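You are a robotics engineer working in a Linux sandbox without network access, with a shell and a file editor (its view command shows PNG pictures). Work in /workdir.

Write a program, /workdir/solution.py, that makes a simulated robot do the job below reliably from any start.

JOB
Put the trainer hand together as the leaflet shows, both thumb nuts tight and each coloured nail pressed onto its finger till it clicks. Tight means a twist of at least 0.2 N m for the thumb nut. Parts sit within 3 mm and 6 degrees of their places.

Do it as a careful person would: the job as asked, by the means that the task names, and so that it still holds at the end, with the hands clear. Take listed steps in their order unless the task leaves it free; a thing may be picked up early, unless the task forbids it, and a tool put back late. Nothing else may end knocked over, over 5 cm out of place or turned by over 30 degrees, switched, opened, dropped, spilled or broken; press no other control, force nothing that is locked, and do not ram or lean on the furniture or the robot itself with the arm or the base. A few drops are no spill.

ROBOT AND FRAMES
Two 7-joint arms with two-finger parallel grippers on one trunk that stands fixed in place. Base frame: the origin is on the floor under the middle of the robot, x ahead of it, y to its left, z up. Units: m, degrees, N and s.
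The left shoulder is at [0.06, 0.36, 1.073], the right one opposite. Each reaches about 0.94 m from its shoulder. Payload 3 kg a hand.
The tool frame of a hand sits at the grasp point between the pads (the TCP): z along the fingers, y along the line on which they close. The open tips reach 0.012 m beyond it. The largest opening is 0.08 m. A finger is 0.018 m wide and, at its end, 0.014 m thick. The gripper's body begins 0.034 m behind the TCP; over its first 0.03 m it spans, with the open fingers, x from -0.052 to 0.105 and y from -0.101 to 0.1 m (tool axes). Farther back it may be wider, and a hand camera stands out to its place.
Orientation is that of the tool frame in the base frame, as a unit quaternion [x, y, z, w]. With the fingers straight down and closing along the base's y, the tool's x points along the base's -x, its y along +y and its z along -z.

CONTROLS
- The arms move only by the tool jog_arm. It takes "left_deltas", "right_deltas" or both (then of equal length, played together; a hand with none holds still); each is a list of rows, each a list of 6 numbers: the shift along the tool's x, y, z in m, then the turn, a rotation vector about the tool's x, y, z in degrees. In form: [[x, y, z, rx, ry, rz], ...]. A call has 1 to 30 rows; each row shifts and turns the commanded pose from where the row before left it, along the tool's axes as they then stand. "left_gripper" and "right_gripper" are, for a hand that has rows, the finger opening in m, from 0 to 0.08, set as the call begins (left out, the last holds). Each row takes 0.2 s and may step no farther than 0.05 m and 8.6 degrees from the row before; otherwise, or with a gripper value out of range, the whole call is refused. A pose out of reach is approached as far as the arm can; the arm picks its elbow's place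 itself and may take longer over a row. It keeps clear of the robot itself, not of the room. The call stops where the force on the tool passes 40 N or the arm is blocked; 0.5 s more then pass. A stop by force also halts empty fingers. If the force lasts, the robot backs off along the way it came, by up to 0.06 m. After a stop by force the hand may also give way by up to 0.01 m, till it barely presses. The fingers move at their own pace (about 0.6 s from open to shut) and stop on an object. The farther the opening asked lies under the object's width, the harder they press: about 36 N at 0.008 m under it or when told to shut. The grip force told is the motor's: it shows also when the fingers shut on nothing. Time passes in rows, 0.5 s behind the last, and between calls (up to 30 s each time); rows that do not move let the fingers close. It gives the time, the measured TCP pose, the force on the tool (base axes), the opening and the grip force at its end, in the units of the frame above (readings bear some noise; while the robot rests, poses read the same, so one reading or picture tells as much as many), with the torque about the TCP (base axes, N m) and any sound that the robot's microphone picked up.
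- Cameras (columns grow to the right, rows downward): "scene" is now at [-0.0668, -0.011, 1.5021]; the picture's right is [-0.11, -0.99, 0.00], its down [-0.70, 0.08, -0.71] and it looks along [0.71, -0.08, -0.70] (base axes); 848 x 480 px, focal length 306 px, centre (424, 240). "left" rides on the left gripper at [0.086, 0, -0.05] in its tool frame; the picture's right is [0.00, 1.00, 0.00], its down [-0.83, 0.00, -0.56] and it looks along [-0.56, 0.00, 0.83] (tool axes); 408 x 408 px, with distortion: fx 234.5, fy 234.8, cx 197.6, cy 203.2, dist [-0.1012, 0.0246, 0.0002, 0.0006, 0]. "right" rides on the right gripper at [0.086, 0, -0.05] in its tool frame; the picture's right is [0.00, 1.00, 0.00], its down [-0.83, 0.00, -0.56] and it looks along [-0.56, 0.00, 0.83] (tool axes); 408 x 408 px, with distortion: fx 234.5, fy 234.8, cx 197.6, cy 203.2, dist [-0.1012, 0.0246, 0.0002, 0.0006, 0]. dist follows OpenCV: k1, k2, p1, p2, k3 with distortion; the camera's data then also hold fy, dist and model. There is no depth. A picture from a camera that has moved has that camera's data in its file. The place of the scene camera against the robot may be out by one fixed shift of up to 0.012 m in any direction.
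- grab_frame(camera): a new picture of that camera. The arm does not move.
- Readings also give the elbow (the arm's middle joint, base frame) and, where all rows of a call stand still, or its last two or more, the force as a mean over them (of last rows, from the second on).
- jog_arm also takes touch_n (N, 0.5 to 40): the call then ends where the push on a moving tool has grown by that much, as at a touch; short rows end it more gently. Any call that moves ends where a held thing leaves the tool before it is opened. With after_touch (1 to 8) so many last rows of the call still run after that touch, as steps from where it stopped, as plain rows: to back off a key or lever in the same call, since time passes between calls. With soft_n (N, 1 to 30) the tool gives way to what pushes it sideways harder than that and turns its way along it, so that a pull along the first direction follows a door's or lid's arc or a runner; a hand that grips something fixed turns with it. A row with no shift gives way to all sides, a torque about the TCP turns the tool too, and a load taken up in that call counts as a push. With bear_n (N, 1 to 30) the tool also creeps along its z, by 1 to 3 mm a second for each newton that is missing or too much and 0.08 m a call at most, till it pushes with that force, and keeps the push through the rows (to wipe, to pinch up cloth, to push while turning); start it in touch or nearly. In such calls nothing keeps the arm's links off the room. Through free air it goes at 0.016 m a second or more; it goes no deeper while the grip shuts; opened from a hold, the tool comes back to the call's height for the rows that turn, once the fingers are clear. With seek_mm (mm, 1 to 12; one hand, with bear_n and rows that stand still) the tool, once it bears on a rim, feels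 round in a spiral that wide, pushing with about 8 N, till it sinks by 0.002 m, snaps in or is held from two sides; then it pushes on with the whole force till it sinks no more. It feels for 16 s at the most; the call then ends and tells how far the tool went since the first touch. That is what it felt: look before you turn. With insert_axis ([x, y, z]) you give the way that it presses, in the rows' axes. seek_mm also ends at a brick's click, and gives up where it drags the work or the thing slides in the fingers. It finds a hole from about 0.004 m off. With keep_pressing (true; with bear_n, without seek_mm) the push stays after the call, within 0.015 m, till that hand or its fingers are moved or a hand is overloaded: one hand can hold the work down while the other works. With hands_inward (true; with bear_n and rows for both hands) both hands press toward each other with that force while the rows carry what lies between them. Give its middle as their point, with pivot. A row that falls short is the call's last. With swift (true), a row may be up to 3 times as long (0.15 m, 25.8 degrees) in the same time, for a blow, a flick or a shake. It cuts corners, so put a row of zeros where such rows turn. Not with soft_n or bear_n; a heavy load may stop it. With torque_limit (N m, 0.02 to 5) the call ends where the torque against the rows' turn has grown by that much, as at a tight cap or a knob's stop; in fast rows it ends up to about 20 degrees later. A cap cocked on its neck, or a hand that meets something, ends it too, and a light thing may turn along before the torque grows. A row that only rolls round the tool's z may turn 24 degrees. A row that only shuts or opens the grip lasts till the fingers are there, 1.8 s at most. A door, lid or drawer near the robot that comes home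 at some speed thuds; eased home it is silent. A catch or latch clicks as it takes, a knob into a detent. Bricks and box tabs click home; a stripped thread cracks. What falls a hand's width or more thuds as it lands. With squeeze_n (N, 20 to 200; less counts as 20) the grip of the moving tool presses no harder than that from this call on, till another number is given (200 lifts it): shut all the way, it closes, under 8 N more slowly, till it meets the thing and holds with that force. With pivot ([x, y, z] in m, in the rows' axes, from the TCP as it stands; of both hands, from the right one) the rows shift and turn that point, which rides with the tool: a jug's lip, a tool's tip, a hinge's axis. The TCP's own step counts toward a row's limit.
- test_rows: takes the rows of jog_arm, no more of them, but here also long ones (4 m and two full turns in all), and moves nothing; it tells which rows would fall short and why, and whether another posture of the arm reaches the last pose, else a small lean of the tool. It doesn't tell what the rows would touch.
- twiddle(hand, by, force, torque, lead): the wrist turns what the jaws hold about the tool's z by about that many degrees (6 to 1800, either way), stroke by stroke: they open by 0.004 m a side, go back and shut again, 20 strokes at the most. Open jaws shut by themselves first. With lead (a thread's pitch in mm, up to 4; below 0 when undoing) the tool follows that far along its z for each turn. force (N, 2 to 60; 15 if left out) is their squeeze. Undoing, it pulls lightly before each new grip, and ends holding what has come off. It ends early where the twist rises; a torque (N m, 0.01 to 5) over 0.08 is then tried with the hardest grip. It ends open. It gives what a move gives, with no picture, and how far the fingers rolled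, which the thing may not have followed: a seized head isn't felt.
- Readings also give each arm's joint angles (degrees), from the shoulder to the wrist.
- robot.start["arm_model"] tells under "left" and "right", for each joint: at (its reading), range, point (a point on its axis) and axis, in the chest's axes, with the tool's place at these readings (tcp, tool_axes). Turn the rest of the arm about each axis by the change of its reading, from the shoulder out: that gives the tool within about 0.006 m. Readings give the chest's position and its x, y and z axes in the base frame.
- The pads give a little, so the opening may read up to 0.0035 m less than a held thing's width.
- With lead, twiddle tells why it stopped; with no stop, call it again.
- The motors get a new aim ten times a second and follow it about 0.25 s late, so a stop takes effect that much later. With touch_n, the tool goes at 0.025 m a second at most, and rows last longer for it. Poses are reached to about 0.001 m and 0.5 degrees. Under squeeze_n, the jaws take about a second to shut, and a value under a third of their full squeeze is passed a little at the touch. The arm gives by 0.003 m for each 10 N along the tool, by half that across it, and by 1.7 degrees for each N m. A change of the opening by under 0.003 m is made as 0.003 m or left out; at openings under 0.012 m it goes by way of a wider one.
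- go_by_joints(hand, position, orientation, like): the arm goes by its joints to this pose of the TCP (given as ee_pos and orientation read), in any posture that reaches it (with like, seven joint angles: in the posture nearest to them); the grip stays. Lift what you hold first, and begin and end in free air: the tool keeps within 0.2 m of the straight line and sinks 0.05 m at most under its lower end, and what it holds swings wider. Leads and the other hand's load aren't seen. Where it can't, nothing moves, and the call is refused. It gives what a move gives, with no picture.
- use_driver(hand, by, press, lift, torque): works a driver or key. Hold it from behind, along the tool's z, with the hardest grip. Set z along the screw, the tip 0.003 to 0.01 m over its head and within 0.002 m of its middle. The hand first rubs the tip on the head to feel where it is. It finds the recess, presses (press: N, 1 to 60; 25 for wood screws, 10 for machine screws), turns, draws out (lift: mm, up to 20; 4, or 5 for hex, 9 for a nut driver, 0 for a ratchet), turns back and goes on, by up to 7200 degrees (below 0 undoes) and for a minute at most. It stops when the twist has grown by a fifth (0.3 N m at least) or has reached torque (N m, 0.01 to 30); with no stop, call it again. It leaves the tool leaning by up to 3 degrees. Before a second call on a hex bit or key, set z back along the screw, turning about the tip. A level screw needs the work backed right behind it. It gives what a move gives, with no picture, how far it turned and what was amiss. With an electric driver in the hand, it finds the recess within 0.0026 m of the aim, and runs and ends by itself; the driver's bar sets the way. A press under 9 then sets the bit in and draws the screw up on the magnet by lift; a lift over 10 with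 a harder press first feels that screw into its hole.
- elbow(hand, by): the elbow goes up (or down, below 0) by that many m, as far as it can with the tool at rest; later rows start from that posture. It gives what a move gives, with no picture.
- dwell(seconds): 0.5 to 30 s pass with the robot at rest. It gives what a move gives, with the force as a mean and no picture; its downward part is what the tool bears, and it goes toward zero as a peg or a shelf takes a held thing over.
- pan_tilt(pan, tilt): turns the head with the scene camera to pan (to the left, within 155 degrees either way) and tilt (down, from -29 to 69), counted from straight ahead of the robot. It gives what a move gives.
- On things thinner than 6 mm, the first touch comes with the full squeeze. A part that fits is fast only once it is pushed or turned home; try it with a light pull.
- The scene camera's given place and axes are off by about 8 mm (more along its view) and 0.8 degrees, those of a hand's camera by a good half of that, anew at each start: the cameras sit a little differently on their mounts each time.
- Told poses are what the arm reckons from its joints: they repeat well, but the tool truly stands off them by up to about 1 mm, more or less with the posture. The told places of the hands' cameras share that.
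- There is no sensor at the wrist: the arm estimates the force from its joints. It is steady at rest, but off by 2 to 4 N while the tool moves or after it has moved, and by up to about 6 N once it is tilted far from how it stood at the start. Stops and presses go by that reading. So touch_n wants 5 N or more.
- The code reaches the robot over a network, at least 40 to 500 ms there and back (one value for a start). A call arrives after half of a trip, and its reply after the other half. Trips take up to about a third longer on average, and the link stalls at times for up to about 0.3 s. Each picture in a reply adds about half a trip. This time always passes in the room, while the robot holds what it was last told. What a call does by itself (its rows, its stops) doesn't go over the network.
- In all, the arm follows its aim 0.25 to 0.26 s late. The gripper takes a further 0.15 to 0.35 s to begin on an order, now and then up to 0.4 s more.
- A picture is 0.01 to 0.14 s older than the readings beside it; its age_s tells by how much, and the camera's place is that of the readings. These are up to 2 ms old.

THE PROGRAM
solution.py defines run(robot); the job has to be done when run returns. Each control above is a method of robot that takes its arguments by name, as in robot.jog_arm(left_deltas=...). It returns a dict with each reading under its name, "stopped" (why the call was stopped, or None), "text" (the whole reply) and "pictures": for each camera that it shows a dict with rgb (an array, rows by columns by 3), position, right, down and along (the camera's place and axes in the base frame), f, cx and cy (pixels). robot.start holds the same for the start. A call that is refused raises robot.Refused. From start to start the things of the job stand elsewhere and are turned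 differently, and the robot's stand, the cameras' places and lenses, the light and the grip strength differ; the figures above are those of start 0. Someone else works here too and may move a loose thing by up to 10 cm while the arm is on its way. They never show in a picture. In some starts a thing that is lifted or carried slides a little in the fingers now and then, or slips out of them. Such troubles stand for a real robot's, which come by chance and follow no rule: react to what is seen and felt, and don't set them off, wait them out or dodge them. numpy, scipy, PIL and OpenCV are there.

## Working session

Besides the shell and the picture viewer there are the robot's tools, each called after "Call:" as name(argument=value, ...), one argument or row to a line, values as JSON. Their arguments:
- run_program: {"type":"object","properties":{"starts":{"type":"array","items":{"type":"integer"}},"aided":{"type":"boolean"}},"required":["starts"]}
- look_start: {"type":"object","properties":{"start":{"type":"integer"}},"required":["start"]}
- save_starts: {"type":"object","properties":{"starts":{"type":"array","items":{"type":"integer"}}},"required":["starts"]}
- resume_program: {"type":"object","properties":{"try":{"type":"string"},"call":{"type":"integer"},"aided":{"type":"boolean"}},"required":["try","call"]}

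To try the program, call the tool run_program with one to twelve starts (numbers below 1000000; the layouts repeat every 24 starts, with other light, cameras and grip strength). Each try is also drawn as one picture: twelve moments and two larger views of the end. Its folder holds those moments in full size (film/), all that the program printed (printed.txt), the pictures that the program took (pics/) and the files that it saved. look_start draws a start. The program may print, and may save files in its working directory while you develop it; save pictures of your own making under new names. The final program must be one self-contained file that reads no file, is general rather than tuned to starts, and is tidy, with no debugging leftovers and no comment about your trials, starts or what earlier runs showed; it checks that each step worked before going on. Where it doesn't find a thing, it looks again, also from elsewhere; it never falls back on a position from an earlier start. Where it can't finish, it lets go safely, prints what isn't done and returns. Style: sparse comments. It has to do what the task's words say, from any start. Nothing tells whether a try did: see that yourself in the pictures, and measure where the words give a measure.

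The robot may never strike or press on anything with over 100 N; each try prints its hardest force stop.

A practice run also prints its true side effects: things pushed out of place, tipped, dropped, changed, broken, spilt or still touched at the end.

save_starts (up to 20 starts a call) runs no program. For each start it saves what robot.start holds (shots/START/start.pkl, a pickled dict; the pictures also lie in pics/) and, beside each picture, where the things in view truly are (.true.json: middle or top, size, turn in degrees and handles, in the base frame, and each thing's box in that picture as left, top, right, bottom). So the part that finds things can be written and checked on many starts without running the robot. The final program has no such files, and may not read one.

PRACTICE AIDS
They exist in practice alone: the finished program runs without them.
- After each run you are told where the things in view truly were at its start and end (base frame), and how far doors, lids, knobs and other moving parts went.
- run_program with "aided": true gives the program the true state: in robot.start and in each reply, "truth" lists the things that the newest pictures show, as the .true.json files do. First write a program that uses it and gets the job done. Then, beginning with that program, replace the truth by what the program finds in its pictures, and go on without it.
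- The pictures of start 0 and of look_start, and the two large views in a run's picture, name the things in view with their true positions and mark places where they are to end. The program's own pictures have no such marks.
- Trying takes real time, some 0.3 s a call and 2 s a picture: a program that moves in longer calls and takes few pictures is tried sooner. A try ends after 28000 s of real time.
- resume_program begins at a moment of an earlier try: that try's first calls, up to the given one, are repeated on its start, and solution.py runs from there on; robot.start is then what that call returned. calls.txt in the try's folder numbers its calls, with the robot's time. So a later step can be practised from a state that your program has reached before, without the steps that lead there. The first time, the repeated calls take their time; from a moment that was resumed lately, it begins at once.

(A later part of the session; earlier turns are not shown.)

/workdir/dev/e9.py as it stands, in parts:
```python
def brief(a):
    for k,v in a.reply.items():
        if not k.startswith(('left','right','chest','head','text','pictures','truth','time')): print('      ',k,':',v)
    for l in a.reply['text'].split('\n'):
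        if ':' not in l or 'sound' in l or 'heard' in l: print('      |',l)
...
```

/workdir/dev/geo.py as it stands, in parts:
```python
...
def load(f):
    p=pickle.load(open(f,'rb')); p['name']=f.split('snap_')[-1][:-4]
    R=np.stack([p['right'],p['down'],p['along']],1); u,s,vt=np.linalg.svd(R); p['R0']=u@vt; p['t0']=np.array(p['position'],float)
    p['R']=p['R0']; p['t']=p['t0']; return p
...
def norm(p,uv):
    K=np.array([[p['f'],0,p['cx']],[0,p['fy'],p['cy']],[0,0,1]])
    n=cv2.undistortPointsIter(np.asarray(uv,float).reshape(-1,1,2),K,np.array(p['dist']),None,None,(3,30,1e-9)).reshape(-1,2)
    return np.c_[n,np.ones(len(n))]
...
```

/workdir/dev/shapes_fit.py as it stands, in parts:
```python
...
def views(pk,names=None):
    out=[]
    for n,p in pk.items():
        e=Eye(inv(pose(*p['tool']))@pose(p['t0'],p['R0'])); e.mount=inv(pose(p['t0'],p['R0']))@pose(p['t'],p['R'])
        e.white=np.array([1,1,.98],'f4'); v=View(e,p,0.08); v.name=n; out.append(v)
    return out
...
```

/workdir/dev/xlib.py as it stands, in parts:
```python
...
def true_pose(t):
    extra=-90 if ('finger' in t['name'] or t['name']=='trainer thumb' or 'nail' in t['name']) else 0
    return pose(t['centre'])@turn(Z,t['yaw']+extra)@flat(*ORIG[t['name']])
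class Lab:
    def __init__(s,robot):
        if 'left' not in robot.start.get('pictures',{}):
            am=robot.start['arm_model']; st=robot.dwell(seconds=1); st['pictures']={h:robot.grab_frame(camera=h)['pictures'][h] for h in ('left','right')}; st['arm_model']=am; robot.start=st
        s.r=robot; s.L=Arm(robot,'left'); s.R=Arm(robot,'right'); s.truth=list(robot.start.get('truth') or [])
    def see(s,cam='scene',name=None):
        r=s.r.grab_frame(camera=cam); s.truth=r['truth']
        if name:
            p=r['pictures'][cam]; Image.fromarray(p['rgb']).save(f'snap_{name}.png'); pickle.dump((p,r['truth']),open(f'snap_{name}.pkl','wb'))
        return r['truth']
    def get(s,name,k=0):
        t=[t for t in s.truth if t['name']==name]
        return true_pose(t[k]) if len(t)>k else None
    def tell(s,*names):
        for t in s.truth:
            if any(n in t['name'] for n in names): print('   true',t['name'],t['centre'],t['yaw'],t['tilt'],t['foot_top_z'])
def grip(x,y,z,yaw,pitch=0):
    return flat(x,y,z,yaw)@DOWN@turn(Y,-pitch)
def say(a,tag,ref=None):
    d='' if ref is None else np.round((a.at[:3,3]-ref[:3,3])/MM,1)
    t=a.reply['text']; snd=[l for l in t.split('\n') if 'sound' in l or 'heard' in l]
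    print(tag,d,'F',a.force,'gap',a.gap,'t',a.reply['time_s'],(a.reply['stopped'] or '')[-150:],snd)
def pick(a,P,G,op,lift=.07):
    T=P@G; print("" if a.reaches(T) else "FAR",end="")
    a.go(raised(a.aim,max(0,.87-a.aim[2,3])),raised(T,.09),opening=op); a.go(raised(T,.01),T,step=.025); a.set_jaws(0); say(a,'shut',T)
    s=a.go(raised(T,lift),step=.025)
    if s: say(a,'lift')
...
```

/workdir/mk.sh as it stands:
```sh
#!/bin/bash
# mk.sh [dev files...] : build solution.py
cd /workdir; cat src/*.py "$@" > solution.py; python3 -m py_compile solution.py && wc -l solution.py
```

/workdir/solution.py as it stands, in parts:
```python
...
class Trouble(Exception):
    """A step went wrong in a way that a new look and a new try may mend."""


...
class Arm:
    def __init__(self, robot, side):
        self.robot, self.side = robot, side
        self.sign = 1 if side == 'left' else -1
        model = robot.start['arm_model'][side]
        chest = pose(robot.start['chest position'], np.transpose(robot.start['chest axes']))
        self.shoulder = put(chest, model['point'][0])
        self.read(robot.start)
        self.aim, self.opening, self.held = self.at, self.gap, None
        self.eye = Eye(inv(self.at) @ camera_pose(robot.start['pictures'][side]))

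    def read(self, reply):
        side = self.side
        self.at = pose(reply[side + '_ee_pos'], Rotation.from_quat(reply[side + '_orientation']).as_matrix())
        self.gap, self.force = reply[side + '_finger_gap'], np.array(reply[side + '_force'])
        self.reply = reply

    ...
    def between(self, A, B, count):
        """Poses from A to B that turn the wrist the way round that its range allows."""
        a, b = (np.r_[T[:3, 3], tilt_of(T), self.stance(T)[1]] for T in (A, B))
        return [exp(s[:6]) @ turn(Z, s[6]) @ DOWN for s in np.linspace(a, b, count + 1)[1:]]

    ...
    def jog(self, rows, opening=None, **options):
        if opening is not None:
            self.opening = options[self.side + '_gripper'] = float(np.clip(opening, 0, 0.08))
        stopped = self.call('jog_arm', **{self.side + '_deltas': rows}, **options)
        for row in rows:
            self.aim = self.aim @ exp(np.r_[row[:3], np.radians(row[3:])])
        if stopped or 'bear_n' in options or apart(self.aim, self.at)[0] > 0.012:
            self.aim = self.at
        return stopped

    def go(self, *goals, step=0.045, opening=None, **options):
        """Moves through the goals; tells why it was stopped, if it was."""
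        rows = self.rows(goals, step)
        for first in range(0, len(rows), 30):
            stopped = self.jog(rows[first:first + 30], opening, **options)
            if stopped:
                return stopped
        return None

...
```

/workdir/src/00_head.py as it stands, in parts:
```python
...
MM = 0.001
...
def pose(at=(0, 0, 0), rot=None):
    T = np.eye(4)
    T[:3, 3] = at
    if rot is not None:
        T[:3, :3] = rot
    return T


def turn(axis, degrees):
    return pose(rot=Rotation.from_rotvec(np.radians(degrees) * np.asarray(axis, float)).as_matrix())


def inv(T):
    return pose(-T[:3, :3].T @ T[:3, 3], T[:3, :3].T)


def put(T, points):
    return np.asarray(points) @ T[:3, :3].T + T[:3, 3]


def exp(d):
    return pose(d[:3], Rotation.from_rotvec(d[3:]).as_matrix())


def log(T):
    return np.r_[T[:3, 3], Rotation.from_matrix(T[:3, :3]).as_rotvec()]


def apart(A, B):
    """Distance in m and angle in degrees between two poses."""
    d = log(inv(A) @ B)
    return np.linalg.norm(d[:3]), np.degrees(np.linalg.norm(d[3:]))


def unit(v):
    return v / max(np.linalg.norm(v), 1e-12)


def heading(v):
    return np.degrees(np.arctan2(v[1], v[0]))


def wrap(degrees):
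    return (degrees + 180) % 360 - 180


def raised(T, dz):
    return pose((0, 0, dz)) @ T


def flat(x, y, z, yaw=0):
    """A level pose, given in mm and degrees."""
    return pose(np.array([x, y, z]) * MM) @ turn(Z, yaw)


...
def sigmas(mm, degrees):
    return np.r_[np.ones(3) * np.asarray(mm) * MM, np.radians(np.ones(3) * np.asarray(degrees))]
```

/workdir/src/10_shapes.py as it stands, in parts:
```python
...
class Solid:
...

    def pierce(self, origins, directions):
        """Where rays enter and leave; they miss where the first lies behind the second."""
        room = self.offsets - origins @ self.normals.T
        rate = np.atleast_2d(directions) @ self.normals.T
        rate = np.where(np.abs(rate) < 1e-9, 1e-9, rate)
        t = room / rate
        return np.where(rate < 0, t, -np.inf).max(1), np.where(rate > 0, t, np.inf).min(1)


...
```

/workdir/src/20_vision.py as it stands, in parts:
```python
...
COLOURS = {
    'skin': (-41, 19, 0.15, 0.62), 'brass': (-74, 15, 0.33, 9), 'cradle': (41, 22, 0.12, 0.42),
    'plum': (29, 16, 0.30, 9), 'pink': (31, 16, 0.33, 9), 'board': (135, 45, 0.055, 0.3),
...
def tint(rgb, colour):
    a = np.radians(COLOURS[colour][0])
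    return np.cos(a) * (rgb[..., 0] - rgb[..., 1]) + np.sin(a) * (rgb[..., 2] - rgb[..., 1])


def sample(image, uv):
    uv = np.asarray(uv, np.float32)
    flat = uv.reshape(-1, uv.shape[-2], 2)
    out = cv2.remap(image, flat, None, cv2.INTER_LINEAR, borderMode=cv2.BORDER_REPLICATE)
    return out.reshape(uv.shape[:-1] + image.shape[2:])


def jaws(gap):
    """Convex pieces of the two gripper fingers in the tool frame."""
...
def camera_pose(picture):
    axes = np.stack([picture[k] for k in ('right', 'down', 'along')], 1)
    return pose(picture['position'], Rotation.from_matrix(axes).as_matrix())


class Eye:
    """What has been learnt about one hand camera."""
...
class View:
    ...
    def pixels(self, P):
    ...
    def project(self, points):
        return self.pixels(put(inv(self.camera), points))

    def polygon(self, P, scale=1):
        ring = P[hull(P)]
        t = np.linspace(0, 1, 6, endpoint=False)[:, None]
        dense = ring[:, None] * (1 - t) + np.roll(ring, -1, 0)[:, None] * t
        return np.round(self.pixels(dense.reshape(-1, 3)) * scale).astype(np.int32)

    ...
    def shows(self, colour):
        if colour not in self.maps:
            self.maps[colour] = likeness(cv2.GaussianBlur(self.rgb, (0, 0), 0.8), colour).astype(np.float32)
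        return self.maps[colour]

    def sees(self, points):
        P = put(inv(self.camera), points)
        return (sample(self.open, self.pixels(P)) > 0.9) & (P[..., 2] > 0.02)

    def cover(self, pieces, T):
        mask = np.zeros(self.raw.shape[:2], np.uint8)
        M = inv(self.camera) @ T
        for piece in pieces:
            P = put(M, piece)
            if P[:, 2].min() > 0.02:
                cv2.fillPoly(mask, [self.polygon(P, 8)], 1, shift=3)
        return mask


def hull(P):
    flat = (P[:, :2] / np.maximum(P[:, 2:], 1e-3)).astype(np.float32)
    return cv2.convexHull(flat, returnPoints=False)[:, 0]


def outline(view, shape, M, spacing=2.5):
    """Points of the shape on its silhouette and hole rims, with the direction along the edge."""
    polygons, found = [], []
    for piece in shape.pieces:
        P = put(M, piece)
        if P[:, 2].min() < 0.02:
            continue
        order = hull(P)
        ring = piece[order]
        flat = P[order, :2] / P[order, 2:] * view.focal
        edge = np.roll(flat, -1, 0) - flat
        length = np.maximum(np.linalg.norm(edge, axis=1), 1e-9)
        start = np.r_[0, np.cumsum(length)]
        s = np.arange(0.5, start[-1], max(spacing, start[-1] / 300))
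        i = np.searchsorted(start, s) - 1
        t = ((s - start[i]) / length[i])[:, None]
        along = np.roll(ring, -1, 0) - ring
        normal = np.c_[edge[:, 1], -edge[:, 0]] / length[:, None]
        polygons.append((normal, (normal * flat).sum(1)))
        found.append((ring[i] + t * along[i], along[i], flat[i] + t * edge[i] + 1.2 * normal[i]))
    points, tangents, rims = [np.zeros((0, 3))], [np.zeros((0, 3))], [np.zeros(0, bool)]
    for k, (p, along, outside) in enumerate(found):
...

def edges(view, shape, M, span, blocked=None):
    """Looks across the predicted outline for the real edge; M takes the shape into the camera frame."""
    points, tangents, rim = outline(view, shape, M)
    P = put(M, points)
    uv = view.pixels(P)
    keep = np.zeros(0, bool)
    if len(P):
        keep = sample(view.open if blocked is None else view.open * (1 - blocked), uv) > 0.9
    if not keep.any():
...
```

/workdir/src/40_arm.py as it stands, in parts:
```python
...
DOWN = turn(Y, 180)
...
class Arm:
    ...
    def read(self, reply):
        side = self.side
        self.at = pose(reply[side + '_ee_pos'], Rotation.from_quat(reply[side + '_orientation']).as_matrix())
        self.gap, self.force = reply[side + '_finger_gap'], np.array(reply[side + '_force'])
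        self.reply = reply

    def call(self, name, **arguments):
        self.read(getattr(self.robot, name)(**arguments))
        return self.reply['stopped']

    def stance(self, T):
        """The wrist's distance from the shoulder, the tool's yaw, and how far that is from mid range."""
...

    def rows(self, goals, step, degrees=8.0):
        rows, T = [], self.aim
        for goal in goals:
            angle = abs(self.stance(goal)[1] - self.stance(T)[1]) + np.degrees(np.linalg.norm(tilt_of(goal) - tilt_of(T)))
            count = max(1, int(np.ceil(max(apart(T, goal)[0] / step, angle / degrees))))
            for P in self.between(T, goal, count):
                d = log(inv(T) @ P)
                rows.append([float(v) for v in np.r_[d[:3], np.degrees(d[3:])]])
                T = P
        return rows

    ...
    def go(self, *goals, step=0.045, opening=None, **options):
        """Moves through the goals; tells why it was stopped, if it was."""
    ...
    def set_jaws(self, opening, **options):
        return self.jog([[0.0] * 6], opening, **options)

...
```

View /workdir/pics/a.png

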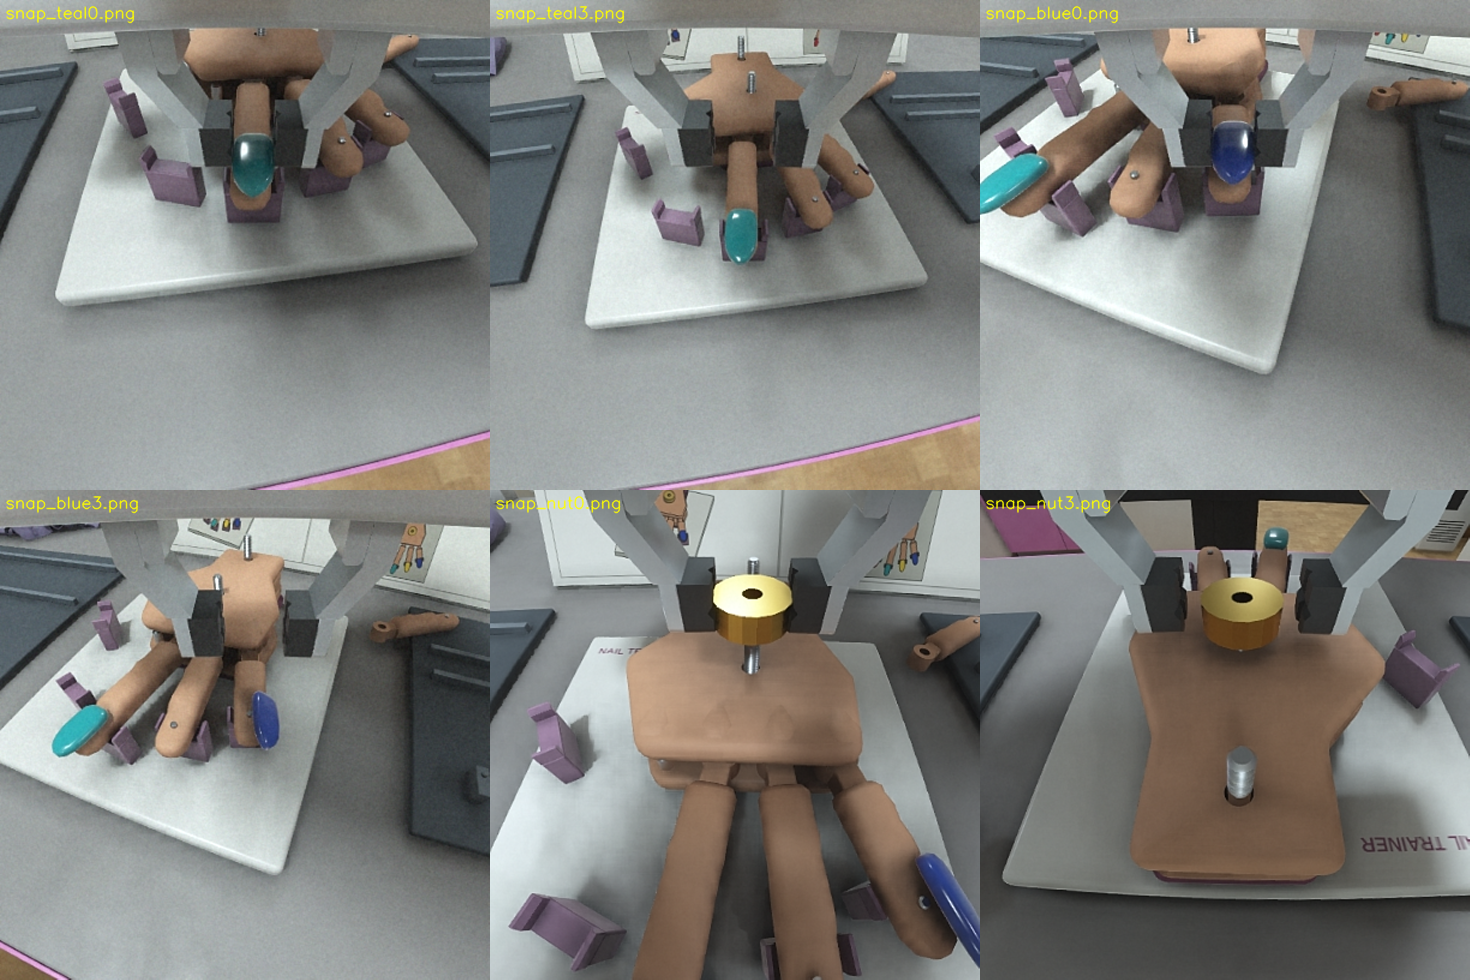

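```bash
cd /workdir; tail -1 runs/014*/calls.txt; python3 - <<'EOF'
s=open('/workdir/dev/e9.py').read()
open('/workdir/dev/xlib.py','a').write('''def brief(a):
    print('     ',{k:v for k,v in a.reply.items() if not k.startswith(('left','right','chest','head','text','pictures','truth','time','stopped in'))})
''')
EOF
cat > dev/e10.py <<'EOF'
def run(robot):
    g=Lab(robot); a=g.L; b=g.R
    PR=flat(480,-480,1000)@DOWN; PL=flat(480,480,1000)@DOWN
    for k in range(2):
        a.call('twiddle',hand='left',by=1800,force=15,torque=.3,lead=1.0); a.aim=a.at; say(a,'twiddle'); brief(a); print(a.reply['left_ft_torque'],a.at[:3,3]); g.see('left',f'nut{k+4}'); g.tell('nut','base')
        if a.reply['stopped']: break
    a.go(raised(a.aim,.12)); a.go(PL,opening=.045)
    P=true_pose(dict(name='trainer thumb',centre=[.8095,-.31,.762],yaw=-90))
    GA=grip(26,0,14,180,0); pick(b,P,GA,.035)
    for TA in (flat(640,-7,950)@turn(X,90)@DOWN,):
        part=TA@inv(GA); GB=flat(51,0,-1.5)@turn(X,0); TB=part@GB
        print(np.round(TA,2),np.round(TB,2),b.stance(TA),a.stance(TB))
        print(robot.test_rows(right_deltas=b.rows([TA],.3,40))['text'][-200:])
        b.go(raised(b.aim,.1),TA); say(b,'A',TA); print(b.reply['right_joint angles'])
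        pre=TB@pose((0,0,-.08)); a.go(pre); say(a,'pre',pre); print(a.reply['left_joint angles']); g.see('left','h0')
        print(robot.test_rows(left_deltas=a.rows([TB],.02))['text'][-200:])
        a.go(TB,step=.01,touch_n=10); say(a,'B',TB); say(b,'A',TA); g.see('left','h1')
        a.set_jaws(0); say(a,'B shut',TB); say(b,'A',TA); b.set_jaws(.04); b.go(TA@pose((0,0,-.08))); say(a,'B',TB); g.see('right','h2'); g.tell('trainer thumb')
        b.go(PR); say(b,'park',PR)
        T=flat(600,180,800)@DOWN; a.go(raised(T,.1)); say(a,'down',raised(T,.1)); print(a.reply['left_joint angles'])
EOF
sed -i 's/def rows(self, goals, step, degrees=8.0)/def rows(self, goals, step, degrees=8.0)/' src/40_arm.py; ./mk.sh dev/xlib.py dev/e10.py
```

```text
107 254.4 s grab_frame
625 solution.py
```

Call:
resume_program(
  try="014_start13",
  call=107,
  aided=true,
)

```text
start 13: the program crashed; ended at 255 s after 0 calls; force stops 0; side effects: none; picture: runs/015_start13/film.png
truly, at the start (base frame, m): trainer hand base middle [0.739, 0.034, 0.777], turned -91.0 degrees; hand cushion middle [0.83, 0.218, 0.76], turned -90.0 degrees; trainer palm middle [0.828, 0.307, 0.766], turned -90.0 degrees; trainer hand back middle [0.828, 0.408, 0.76], turned -90.0 degrees; wrist cuff middle [0.657, 0.308, 0.755], turned 163.0 degrees; trainer thumb middle [0.81, -0.31, 0.762], turned -90.0 degrees; trainer medium finger middle [0.851, -0.126, 0.755], turned 34.0 degrees; trainer long finger middle [0.811, -0.21, 0.763], turned -90.0 degrees; trainer medium finger middle [0.652, -0.315, 0.748], turned 177.0 degrees; trainer short finger middle [0.809, -0.26, 0.762], turned -90.0 degrees; thumb nut middle [0.653, 0.389, 0.747], turned 162.0 degrees; thumb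 nut middle [0.737, 0.371, 0.755], turned -26.0 degrees; purple trainer nail middle [0.701, -0.26, 0.763], turned -90.0 degrees; red trainer nail middle [0.701, -0.36, 0.763], turned -90.0 degrees; teal trainer nail middle [0.701, -0.16, 0.763], turned -90.0 degrees; yellow trainer nail middle [0.701, -0.21, 0.763], turned -90.0 degrees
truly, at the end (base frame, m): trainer hand base middle [0.738, 0.034, 0.777], turned -91.0 degrees; hand cushion middle [0.789, 0.021, 0.759], turned -91.0 degrees; trainer palm middle [0.786, 0.027, 0.775], turned -91.0 degrees; trainer hand back middle [0.787, 0.027, 0.791], turned -92.0 degrees; wrist cuff middle [0.657, 0.308, 0.755], turned 163.0 degrees; trainer thumb middle [0.809, -0.31, 0.762], turned -90.0 degrees; trainer medium finger middle [0.851, -0.127, 0.755], turned 34.0 degrees; trainer long finger middle [0.694, 0.04, 0.781], turned -99.0 degrees; trainer medium finger middle [0.7, 0.008, 0.781], turned -85.0 degrees; trainer short finger middle [0.709, -0.02, 0.781], turned -71.0 degrees; thumb nut middle [0.77, 0.022, 0.807], turned -23.0 degrees; purple trainer nail middle [0.701, -0.26, 0.763], turned -90.0 degrees; red trainer nail middle [0.701, -0.36, 0.763], turned -90.0 degrees; teal trainer nail middle [0.651, 0.047, 0.788], turned -101.0 degrees; yellow trainer nail middle [0.701, -0.21, 0.763], turned -90.0 degrees; trainer hand leaflet middle [1.03, -0.008, 0.873], turned -91.0 degrees
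truly, parts that move: pink mailer front wall turns from 90 (shut) to 0 (open) degrees: 0 at the start, 0 to 0 on the way, 0 at the end; pink mailer right front ear turns from 90 (shut) to 0 (open) degrees: -0 at the start, -0 to -0 on the way, -0 at the end; pink mailer left front ear turns from 90 (shut) to 0 (open) degrees: -0 at the start, -0 to -0 on the way, -0 at the end
Traceback (most recent call last):
  File "solution.py", line 607, in run
    g=Lab(robot); a=g.L; b=g.R
  File "solution.py", line 571, in __init__
    s.r=robot; s.L=Arm(robot,'left'); s.R=Arm(robot,'right'); s.truth=list(robot.start.get('truth') or [])
                                          ~~~^^^^^^^^^^^^^^^
  File "solution.py", line 493, in __init__
    self.eye = Eye(inv(self.at) @ camera_pose(robot.start['pictures'][side]))
                                              ~~~~~~~~~~~~~~~~~~~~~~~^^^^^^
KeyError: 'right'
```

```bash
cd /workdir; cut -c1-400 runs/015*/printed.txt | head -14
```

```text
Traceback (most recent call last):
  File "solution.py", line 607, in run
    g=Lab(robot); a=g.L; b=g.R
  File "solution.py", line 571, in __init__
    s.r=robot; s.L=Arm(robot,'left'); s.R=Arm(robot,'right'); s.truth=list(robot.start.get('truth') or [])
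                                          ~~~^^^^^^^^^^^^^^^
  File "solution.py", line 493, in __init__
    self.eye = Eye(inv(self.at) @ camera_pose(robot.start['pictures'][side]))
                                              ~~~~~~~~~~~~~~~~~~~~~~~^^^^^^
KeyError: 'right'
```

```bash
cd /workdir; sed -i "s/if 'left' not in robot.start.get('pictures',{}):/if len(robot.start.get('pictures',{}))<3:/; s/am=robot.start\['arm_model'\];/am=robot.start.get('arm_model') or {h:{'point':[[.06,y,0]]} for h,y in (('left',.36),('right',-.36))};/" dev/xlib.py; ./mk.sh dev/xlib.py dev/e10.py
```

```text
625 solution.py
```

Call:
resume_program(
  try="014_start13",
  call=107,
  aided=true,
)

```text
start 13: the program ran to its end; ended at 415 s after 26 calls; force stops 0; side effects: hand finger0 is still touched; picture: runs/016_start13/film.png
truly, at the start (base frame, m): trainer hand base middle [0.739, 0.034, 0.777], turned -91.0 degrees; hand cushion middle [0.83, 0.218, 0.76], turned -90.0 degrees; trainer palm middle [0.828, 0.307, 0.766], turned -90.0 degrees; trainer hand back middle [0.828, 0.408, 0.76], turned -90.0 degrees; wrist cuff middle [0.657, 0.308, 0.755], turned 163.0 degrees; trainer thumb middle [0.81, -0.31, 0.762], turned -90.0 degrees; trainer medium finger middle [0.851, -0.126, 0.755], turned 34.0 degrees; trainer long finger middle [0.811, -0.21, 0.763], turned -90.0 degrees; trainer medium finger middle [0.652, -0.315, 0.748], turned 177.0 degrees; trainer short finger middle [0.809, -0.26, 0.762], turned -90.0 degrees; thumb nut middle [0.653, 0.389, 0.747], turned 162.0 degrees; thumb nut middle [0.737, 0.371, 0.755], turned -26.0 degrees; purple trainer nail middle [0.701, -0.26, 0.763], turned -90.0 degrees; red trainer nail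 middle [0.701, -0.36, 0.763], turned -90.0 degrees; teal trainer nail middle [0.701, -0.16, 0.763], turned -90.0 degrees; yellow trainer nail middle [0.701, -0.21, 0.763], turned -90.0 degrees
truly, at the end (base frame, m): trainer hand base middle [0.737, 0.034, 0.777], turned -91.0 degrees; hand cushion middle [0.788, 0.021, 0.759], turned -91.0 degrees; trainer palm middle [0.786, 0.027, 0.775], turned -91.0 degrees; trainer hand back middle [0.787, 0.027, 0.791], turned -92.0 degrees; wrist cuff middle [0.657, 0.308, 0.755], turned 163.0 degrees; trainer thumb middle [0.62, 0.18, 0.889], turned 90.0 degrees; trainer medium finger middle [0.851, -0.127, 0.755], turned 34.0 degrees; trainer long finger middle [0.693, 0.04, 0.781], turned -99.0 degrees; trainer medium finger middle [0.7, 0.008, 0.781], turned -85.0 degrees; trainer short finger middle [0.708, -0.02, 0.781], turned -72.0 degrees; thumb nut middle [0.653, 0.389, 0.747], turned 162.0 degrees; thumb nut middle [0.769, 0.022, 0.803], turned -35.0 degrees; purple trainer nail middle [0.701, -0.26, 0.763], turned -90.0 degrees; red trainer nail middle [0.701, -0.36, 0.763], turned -90.0 degrees; teal trainer nail middle [0.651, 0.047, 0.788], turned -101.0 degrees; yellow trainer nail middle [0.701, -0.21, 0.763], turned -90.0 degrees
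twiddle  F [-1.1  0.2  0.6] gap 0.0378 t 318.5  []
      {'stopped': None, 'fingers rolled': 950.0, 'strokes': 6}
[-0.04, -0.1, -0.03] [0.7694 0.0222 0.8158]
   true trainer hand base [0.738, 0.034, 0.777] -91.0 0 [0.74, 0.814]
   true thumb nut [0.653, 0.389, 0.747] 162.0 0 [0.74, 0.754]
   true thumb nut [0.77, 0.022, 0.805] 107.0 0 [0.798, 0.812]
twiddle  F [-0.2  0.3 -0.3] gap 0.0375 t 375.1 the twist at the wrist rose to the torque asked for []
      {'stopped': 'the twist at the wrist rose to the torque asked for', 'fingers rolled': 505.0, 'strokes': 6}
[0.03, 0.08, 0.03] [0.7692 0.0212 0.814 ]
   true trainer hand base [0.737, 0.034, 0.777] -91.0 0 [0.74, 0.814]
   true thumb nut [0.769, 0.022, 0.803] -35.0 0 [0.796, 0.81]
shut [ 0.1 -0.2  0.2] F [-0.7  0.1  0.2] gap 0.0199 t 389.2  []
[[-1.    0.    0.    0.64]
 [ 0.    0.    1.   -0.01]
 [-0.    1.   -0.    0.95]
 [ 0.    0.    0.    1.  ]] [[-1.    0.    0.    0.62]
 [-0.   -0.   -1.    0.01]
 [-0.   -1.    0.    0.95]
 [ 0.    0.    0.    1.  ]] (np.float64(0.5253486025726831), np.float64(-7.105427357601002e-15), np.float64(59.124565965874666)) (np.float64(0.5015463137663985), np.float64(0.0), np.float64(59.608261181487336))
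every row is in reach
A [-0.3 -0.3  0.1] F [0.5 2.6 0.6] gap 0.0199 t 394.7  []
[-17.0, 43.4, 38.3, 107.2, 86.0, 62.2, -55.8]
pre [-0.2 -0.5  0.4] F [-3.5  1.3  2.4] gap 0.0445 t 398.1  []
[-1.8, 31.4, 10.1, 115.9, 92.6, 81.9, -57.1]
every row is in reach
B [-0.6  0.  -0. ] F [-3.2  1.8  2.5] gap 0.0445 t 403.4  []
A [-0.3 -0.3  0.1] F [0.5 2.6 0.6] gap 0.0199 t 394.7  []
B shut [-0.7 -0.1 -0.2] F [-3.3  1.8  2.6] gap 0.0193 t 405.9  []
A [-0.3 -0.3  0.1] F [0.5 2.6 0.6] gap 0.0199 t 394.7  []
B [-0.7 -0.1 -0.2] F [-3.3  1.8  2.6] gap 0.0193 t 405.9  []
   true trainer thumb [0.635, -0.003, 0.949] 178.0 90 [0.939, 0.96]
park [ 0.3 -0.2 -1.2] F [ 0.6  1.3 -1.7] gap 0.04 t 412.0  []
down [-0.2  0.4  0.1] F [-0.6 -0.2 -0.3] gap 0.0193 t 415.1  []
[31.1, 17.7, -12.8, 123.2, 6.3, 39.6, 13.8]
```

```bash
cd /workdir; cut -c1-400 runs/016*/printed.txt | head -12
```

```text
twiddle  F [-1.1  0.2  0.6] gap 0.0378 t 318.5  []
      {'stopped': None, 'fingers rolled': 950.0, 'strokes': 6}
[-0.04, -0.1, -0.03] [0.7694 0.0222 0.8158]
   true trainer hand base [0.738, 0.034, 0.777] -91.0 0 [0.74, 0.814]
   true thumb nut [0.653, 0.389, 0.747] 162.0 0 [0.74, 0.754]
   true thumb nut [0.77, 0.022, 0.805] 107.0 0 [0.798, 0.812]
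twiddle  F [-0.2  0.3 -0.3] gap 0.0375 t 375.1 the twist at the wrist rose to the torque asked for []
      {'stopped': 'the twist at the wrist rose to the torque asked for', 'fingers rolled': 505.0, 'strokes': 6}
[0.03, 0.08, 0.03] [0.7692 0.0212 0.814 ]
   true trainer hand base [0.737, 0.034, 0.777] -91.0 0 [0.74, 0.814]
   true thumb nut [0.769, 0.022, 0.803] -35.0 0 [0.796, 0.81]
shut [ 0.1 -0.2  0.2] F [-0.7  0.1  0.2] gap 0.0199 t 389.2  []
```

```bash
cd /workdir
python3 - <<'EOF'
s=open('/workdir/src/20_vision.py').read()
head=s[:s.index('def hull(P):')]
head=head.replace('''    def sees(self, points):''','''    def plan(self, image, xs, ys, z):
        """The image as it falls on a level plane, and where that is in sight."""
        grid = np.stack(np.meshgrid(xs, ys, [z], indexing='ij'), -1)[:, :, 0]
        return sample(image, self.project(grid)), self.sees(grid)

    def sees(self, points):''')
head=head[:head.index('    def cover(self, pieces, T):')]+'''    def cover(self, things):
        mask = np.zeros(self.raw.shape[:2], np.uint8)
        for solids, T in things:
            M = inv(self.camera) @ T
            for solid in solids:
                P = put(M, solid.corners)
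                if P[:, 2].min() > 0.02:
                    cv2.fillPoly(mask, [self.polygon(P, 8)], 1, shift=3)
        return mask


'''
head=head.replace("'brass': (-74, 15, 0.33, 9)","'brass': (-76, 16, 0.28, 9)")
body=s[s.index('def hull(P):'):s.index('def edges(')]
body=body.replace('''    for piece in shape.pieces:
        P = put(M, piece)
        if P[:, 2].min() < 0.02:
            continue
''','''    for solid in shape.pieces:
        piece = solid.corners
        P = put(M, piece)
        if P[:, 2].min() < 0.004:
            continue
''').replace("s = np.arange(0.5, start[-1], max(spacing, start[-1] / 300))","s = np.arange(0.5, start[-1], max(spacing, start[-1] / 400))")
tail='''def masked(P, rim, colour, others):
    """Which points (camera frame) lie behind other things, or before things of the same colour."""
    hidden = np.zeros(len(P), bool)
    depth = np.linalg.norm(P, axis=1)
    rays = P / depth[:, None]
    for shape, M in others:
        lens = inv(M)[:3, 3]
        for solid in shape.solids:
            centre = put(M, solid.centre)
            near = np.flatnonzero(~hidden & (centre @ centre - (rays @ centre) ** 2 < (solid.radius + 0.002) ** 2))
            if len(near):
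                alike = shape.colour == colour and solid in shape.pieces
                enter, leave = solid.pierce(lens, rays[near] @ M[:3, :3], 1.2 * MM * alike)
                behind = enter < depth[near] - (5 if alike else 2) * MM
                hidden[near] = (enter < leave) & (leave > 0) & (behind | (alike & ~rim[near]))
    return hidden


def edges(view, shape, M, reach, others):
    """Looks across the predicted outline for the real edge; M takes the shape into the camera frame."""
    points, tangents, rim = outline(view, shape, M)
    P = put(M, points)
    if not len(P):
        return None
    keep = (sample(view.open, view.pixels(P)) > 0.9) & (P[:, 2] > 0.02)
    keep[keep] = ~masked(P[keep], rim[keep], shape.colour, others)
    if not keep.any():
        return None
    points, tangents, rim, P = (a[keep] for a in (points, tangents, rim, P))
    uv, per_mm = view.pixels(P), view.focal[0] * MM / P[:, 2]
    tangents = tangents / np.maximum(np.linalg.norm(tangents, axis=1), 1e-12)[:, None]
    along = view.pixels(P + 1e-5 * tangents @ M[:3, :3].T) - uv
    normal = np.c_[along[:, 1], -along[:, 0]] / np.maximum(np.linalg.norm(along, axis=1), 1e-12)[:, None]
    span = np.clip(reach * per_mm, 2, 30)[:, None]
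    s = np.arange(-np.ceil(span.max()) - 4, np.ceil(span.max()) + 4.01, 0.5)
    line = uv[:, None] + s[:, None] * normal[:, None]
    rgb = sample(view.rgb, line)
    like = ndimage.uniform_filter1d(sample(view.shows(shape.colour), line), 3, 1)
    inner, outer = np.roll(like, 5, 1), np.roll(like, -5, 1)
    light = ndimage.uniform_filter1d(rgb.mean(2), 9, 1) + 15
    slope = -ndimage.gaussian_filter1d(tint(rgb, shape.colour), 1.6, 1, order=1)
    weight = inner * (1 - outer)
    if rim.any():
        slope[rim] = ndimage.gaussian_filter1d(tint(rgb[rim], shape.colour) + rgb[rim].mean(2) / 2, 1.4, 1, order=1) * -1
        weight[rim] = inner[rim] * (np.abs(s) <= np.maximum(2.5 * per_mm[rim, None], 2))
    peak = (slope >= np.roll(slope, 1, 1)) & (slope > np.roll(slope, -1, 1)) & (np.abs(s) <= span)
    peak &= (weight > 0.3) & (slope > np.where(rim, 0.03, 0.008)[:, None] * light)
    peak &= sample(view.open, line) > 0.9
    merit = peak * np.sqrt(np.abs(slope)) * weight / (1 + (s / (0.8 * span)) ** 2)
    k = np.clip(merit.argmax(1), 1, len(s) - 2)
    i = np.arange(len(k))
    a, b, c = slope[i, k - 1], slope[i, k], slope[i, k + 1]
    shift = s[k] + 0.25 * np.clip((a - c) / np.minimum(a - 2 * b + c, -1e-9), -1, 1)
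    hit = merit[i, k] > 0
    return dict(count=len(hit), points=points[hit], normal=normal[hit], rim=rim[hit], span=span[hit, 0],
                grain=np.maximum(0.8, 0.4 * per_mm[hit]), target=(uv + shift[:, None] * normal)[hit])


def misfit(view, M, seen):
    """Edge distances in pixels, and their derivatives by the shape's pose and by the camera's."""
    p, n = seen['points'], seen['normal']
    P = put(M, p)
    uv = view.pixels(P + 1e-6 * np.eye(4, 3)[:, None])
    g = ((uv[:3] - uv[3]) * n).sum(2).T / 1e-6
    local = g @ M[:3, :3]
    return ((uv[3] - seen['target']) * n).sum(1), np.c_[local, np.cross(p, local)], -np.c_[g, np.cross(P, g)]


class Fit:
    """The pose T of a rigid set of shapes, refined on the edges in some views.

    sigma ties it to the prior. A held set is fitted in the tool frame; with mounts, the cameras are fitted too.
    score is the share of the outline in sight that was found, count the number of its points.
    """

    def __init__(self, members, T, views, sigma, reaches, others=(), prior=None, held=False, mounts=False):
        self.shape = members[0][0]
        C = pose(self.shape.centre)
        prior = T if prior is None else prior
        eyes = list({id(v.eye): v.eye for v in views}.values()) if mounts else []
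        slack = np.zeros((len(views), 6))
        loose = sigmas(0.35, 0.07) * (1 if len(views) > 1 and not held else 0.01)
        ties = 1 / np.concatenate([sigma] + [loose] * len(views) + [sigmas(7, 0.8)] * len(eyes)) ** 2

        def lens(k):
            eye = views[k].eye
            return inv(eye.on_tool @ eye.mount if held else views[k].camera @ exp(slack[k]))

        for reach in reaches:
            seen = []
            for k, view in enumerate(views):
                L = lens(k)
                around = [(s, (inv(view.camera) if held else L) @ P) for s, P in others]
                for i, (shape, offset) in enumerate(members):
                    rest = [(s, L @ T @ P) for j, (s, P) in enumerate(members) if j != i]
                    found = edges(view, shape, L @ T @ offset, reach, around + rest)
                    if found:
                        found['points'] = put(offset, found['points'])
                        seen.append((k, found))
            for width in (1.2, 0.7, 0.5):
                state = np.concatenate([log(inv(prior @ C) @ T @ C), slack.ravel()] + [log(e.mount) for e in eyes])
                H, g = np.diag(ties), ties * state
                for k, found in seen:
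                    r, by_pose, by_camera = misfit(views[k], lens(k) @ T, found)
                    by_pose[:, 3:] -= np.cross(C[:3, 3], by_pose[:, :3])
                    blocks = [0, 1 + k] + ([1 + len(views) + eyes.index(views[k].eye)] if mounts else [])
                    J = np.hstack([by_pose] + [by_camera] * (len(blocks) - 1) + [r[:, None]])
                    w = np.where(found['rim'], 1.2, 0.6) / (found['grain'] * (1 + (r / (width * found['span'])) ** 2)) ** 2
                    bleed = J.T @ (w * ~found['rim'])
                    N = J.T @ (J * w[:, None]) - np.outer(bleed, bleed) / (w @ ~found['rim'] + 1 / 0.3 ** 2)
                    index = (6 * np.array(blocks)[:, None] + np.arange(6)).ravel()
                    H[np.ix_(index, index)] += N[:-1, :-1]
                    g[index] += N[:-1, -1]
                d = -np.linalg.solve(H, g).reshape(-1, 6)
                T = T @ C @ exp(d[0]) @ inv(C)
                slack += d[1:1 + len(views)]
                for eye, change in zip(eyes, d[1 + len(views):]):
                    eye.mount = eye.mount @ exp(change)
        self.T, self.slack, self.count = T, slack, sum(found['count'] for _, found in seen)
        close = sum(np.exp(-0.5 * (misfit(views[k], lens(k) @ T, found)[0] / found['grain']) ** 2).sum() for k, found in seen)
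        self.score = close / max(self.count, 30)
'''
open('/workdir/src/20_vision.py','w').write(head+body+tail)
s=open('/workdir/src/10_shapes.py').read()
s=s.replace("def pierce(self, origins, directions):","def pierce(self, origins, directions, grown=0.0):").replace("room = self.offsets - origins","room = self.offsets + grown - origins")
open('/workdir/src/10_shapes.py','w').write(s)
EOF
cat > src/40_arm.py <<'EOF'

# ---------------------------------------------------------------- arms

DOWN = pose(rot=np.diag([-1.0, 1, -1]))
STILL = [0.0] * 6


class Trouble(Exception):
    """A step went wrong in a way that a new look and a new try may mend."""


def tilt_of(T):
    """The rotation vector that leans a downward tool into T's direction."""
    z = T[..., :3, 2]
    axis = np.cross(-Z, z)
    size = np.linalg.norm(axis, axis=-1, keepdims=True)
    return axis / np.maximum(size, 1e-12) * np.arctan2(size, -z[..., 2:])


class Arm:
    """at is the measured pose of the tool, aim the commanded one."""

    def __init__(self, robot, side):
        self.robot, self.side = robot, side
        self.sign = 1 if side == 'left' else -1
        chest = pose(robot.start['chest position'], np.transpose(robot.start['chest axes']))
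        self.shoulder = put(chest, robot.start['arm_model'][side]['point'][0])
        self.read(robot.start)
        self.aim, self.settled, self.opening = self.at, 2, self.gap
        self.load = None
        self.eye = Eye(inv(self.at) @ camera_pose(robot.start['pictures'][side]))

    def read(self, reply):
        side = self.side
        self.at = pose(reply[side + '_ee_pos'], Rotation.from_quat(reply[side + '_orientation']).as_matrix())
        self.gap, self.force = reply[side + '_finger_gap'], np.array(reply[side + '_force'])
        self.reply = reply

    def call(self, name, **arguments):
        self.read(getattr(self.robot, name)(**arguments))
        return self.reply['stopped']

    def resync(self):
        self.aim, self.settled = self.at, 0

    def stance(self, T):
        """How far the arm stretches, the tool's yaw, and how far that is from the middle of the wrist's range."""
        z = T[..., :3, 2]
        wrist = T[..., :3, 3] - 0.207 * z - self.shoulder
        along = (wrist * z).sum(-1)
        stretch = np.hypot(along, np.linalg.norm(wrist - along[..., None] * z, axis=-1) - 0.088)
        middle = heading(wrist) - 45 * self.sign
        x = T[..., :3, 0]
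        upright = x + (z - Z) * (x[..., 2:] / np.maximum(1 - z[..., 2:], 1e-6))
        twist = wrap(heading(-upright) - middle)
        return stretch, middle + twist, np.abs(twist)

    def reaches(self, T, spare=0.0):
        stretch, _, twist = self.stance(T)
        return (stretch < 0.706 - spare) & (twist < 150)

    def between(self, A, B, step, degrees=8.0):
        """Poses from A to B that turn the wrist the way round that its range allows."""
        a, b = (np.r_[T[:3, 3], tilt_of(T), self.stance(T)[1]] for T in (A, B))
        angle = np.hypot(b[6] - a[6], np.degrees(np.linalg.norm(b[3:6] - a[3:6])))
        angle *= 1 + 0.4 * max(np.linalg.norm(a[3:6]), np.linalg.norm(b[3:6]))
        count = max(1, int(np.ceil(max(np.linalg.norm(b[:3] - a[:3]) / step, angle / degrees))))
        return [exp(s[:6]) @ turn(Z, s[6]) @ DOWN for s in np.linspace(a, b, count + 1)[1:]]

    def rows(self, goals, step):
        rows, T = [], self.aim
        for goal in goals:
            if rows:
                rows.append(STILL)
            for P in self.between(T, goal, step):
                d = log(inv(T) @ P)
                rows.append([float(v) for v in np.r_[d[:3], np.degrees(d[3:])]])
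                T = P
        return rows

    def jog(self, rows, opening=None, **options):
        if opening is not None:
            self.opening = options[self.side + '_gripper'] = float(np.clip(opening, 0, 0.08))
        stopped = self.call('jog_arm', **{self.side + '_deltas': rows}, **options)
        for row in rows:
            self.aim = self.aim @ exp(np.r_[row[:3], np.radians(row[3:])])
        if stopped or 'bear_n' in options:
            self.resync()
        if self.load and (self.gap < self.load.width - 0.005 or 'left the tool' in (stopped or '')):
            self.load = None
            raise Trouble('the part slipped out of the grip')
        return stopped

    def go(self, *goals, step=0.045, opening=None, **options):
        """Moves through the goals; tells why it was stopped, if it was."""
        rows = self.rows(goals, step)
        for first in range(0, len(rows), 30):
            stopped = self.jog(rows[first:first + 30], opening, **options)
            if stopped:
                return stopped
        return None

    def fly(self, *goals, **options):
        """A move that ends in free air, where the measured pose also tells where the commanded one is."""
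        stopped = self.go(*goals, **options)
        distance, angle = apart(self.aim, self.at)
        if stopped or distance > 0.006 or angle > 4:
            self.resync()
            raise Trouble(f'the {self.side} arm did not get there: {stopped or "it fell short"}')
        self.settled += 1
        self.aim = self.aim @ exp(log(inv(self.aim) @ self.at) / min(self.settled, 8))

    def set_jaws(self, opening):
        return self.jog([STILL], opening)

    def look(self):
        return View(self.eye, self.robot.grab_frame(camera=self.side)['pictures'][self.side], self.gap)

    def facing(self, rotation, target, distance, sideways=0.0):
        """The tool pose of this rotation whose camera sees the target from that distance, clear of the jaws."""
        lens = self.eye.on_tool @ self.eye.mount
        ray = unit(np.array([np.tan(np.radians(sideways)), -0.1, 1]))
        return pose(target - rotation[:3, :3] @ put(lens, distance * ray), rotation[:3, :3])
EOF
sed -i 's/    return np.degrees(np.arctan2(v\[1\], v\[0\]))/    return np.degrees(np.arctan2(v[..., 1], v[..., 0]))/' src/00_head.py
cat > dev/e11.py <<'EOF'
def run(robot):
    g=Lab(robot); rec=[]; t0=robot.start['truth']; B=g.get('trainer hand base'); touch={}
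    def park(a): a.fly(flat(500,450*a.sign,980)@DOWN,opening=.08)
    def shot(a,yaw,target,d,tag):
        for lean in (0,8,16,24,32):
            toward=unit((a.shoulder-target)*(1,1,0))
            T=a.facing(turn(np.cross(Z,toward),lean)@turn(Z,yaw)@DOWN,np.array(target),d)
            if a.reaches(T): break
        else: print('skip',tag); return
        a.fly(T,opening=.08); r=robot.grab_frame(camera=a.side); rec.append((a.side,tag,r['pictures'][a.side],a.gap,r['truth']))
    park(g.R)
    for a in (g.L,g.R):
        s=a.sign
        shot(a,0,np.array([.75,.06*s,.75]),.36,'A'); shot(a,45*s,np.array([.78,.33*s,.75]),.30,'D'); shot(a,0,np.array([.76,.30*s,.75]),.33,'B'); shot(a,-60*s,np.array([.78,.30*s,.75]),.30,'C')
        c=put(B,np.array([-20,-70,27])*MM)
        for yaw,d in ((-130,.22),(-65,.2),(0,.17),(55,.2)): shot(a,yaw*s,c,d,f'c{yaw}')
        zs=[]
        for x,y in ((605,130),(605,200),(605,400),(605,470),(605,50)):
            p=np.array([x,y*s])*MM
            if min(np.hypot(*(np.array(t['centre'][:2])-p))-max(t['size'][:2])*(.75 if 'base' in t['name'] else .5) for t in t0)>.035: break
        T=flat(x,y*s,760)@DOWN; a.fly(raised(T,.12),opening=0); a.fly(raised(T,.004),step=.04); a.go(raised(T,-.02),step=.004,touch_n=6); zs.append(a.at[2,3]); f=a.force[2]
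        a.jog([STILL]*3,bear_n=6); zs.append(a.at[2,3]); touch[a.side]=(x,y*s,zs,f,a.force[2]); a.fly(raised(a.aim,.12))
        park(a)
    st={k:v for k,v in robot.start.items() if k!='text'}
    pickle.dump(dict(start=st,rec=rec,touch=touch),open('survey.pkl','wb')); print(touch)
EOF
./mk.sh dev/xlib.py dev/e11.py; python3 - <<'EOF'
exec(open('/workdir/solution.py').read())
import pickle
class R: start=pickle.load(open('/workdir/shots/0/start.pkl','rb'))
a=Arm(R,'left')
rs=np.random.RandomState(0); worst=0
for i in range(300):
    Ts=[pose((.6,.1,.9))@turn(unit(np.r_[rs.randn(2),0]),rs.rand()*95)@turn(Z,y)@DOWN for y in rs.uniform(-180,90,2)]
    a.aim=Ts[0]; rows=np.array(a.rows([Ts[1]],.04)); worst=max(worst,np.linalg.norm(rows[:,3:],axis=1).max())
    assert apart(a.between(*Ts,.04)[-1],Ts[1])[1]<1e-3
print(worst, a.stance(np.array(Ts)))
EOF
```

```text
713 solution.py
7.408144913662745 (array([0.41739345, 0.53423564]), array([-117.19749309,  -47.90911519]), array([63.42744721, 27.7251496 ]))
```

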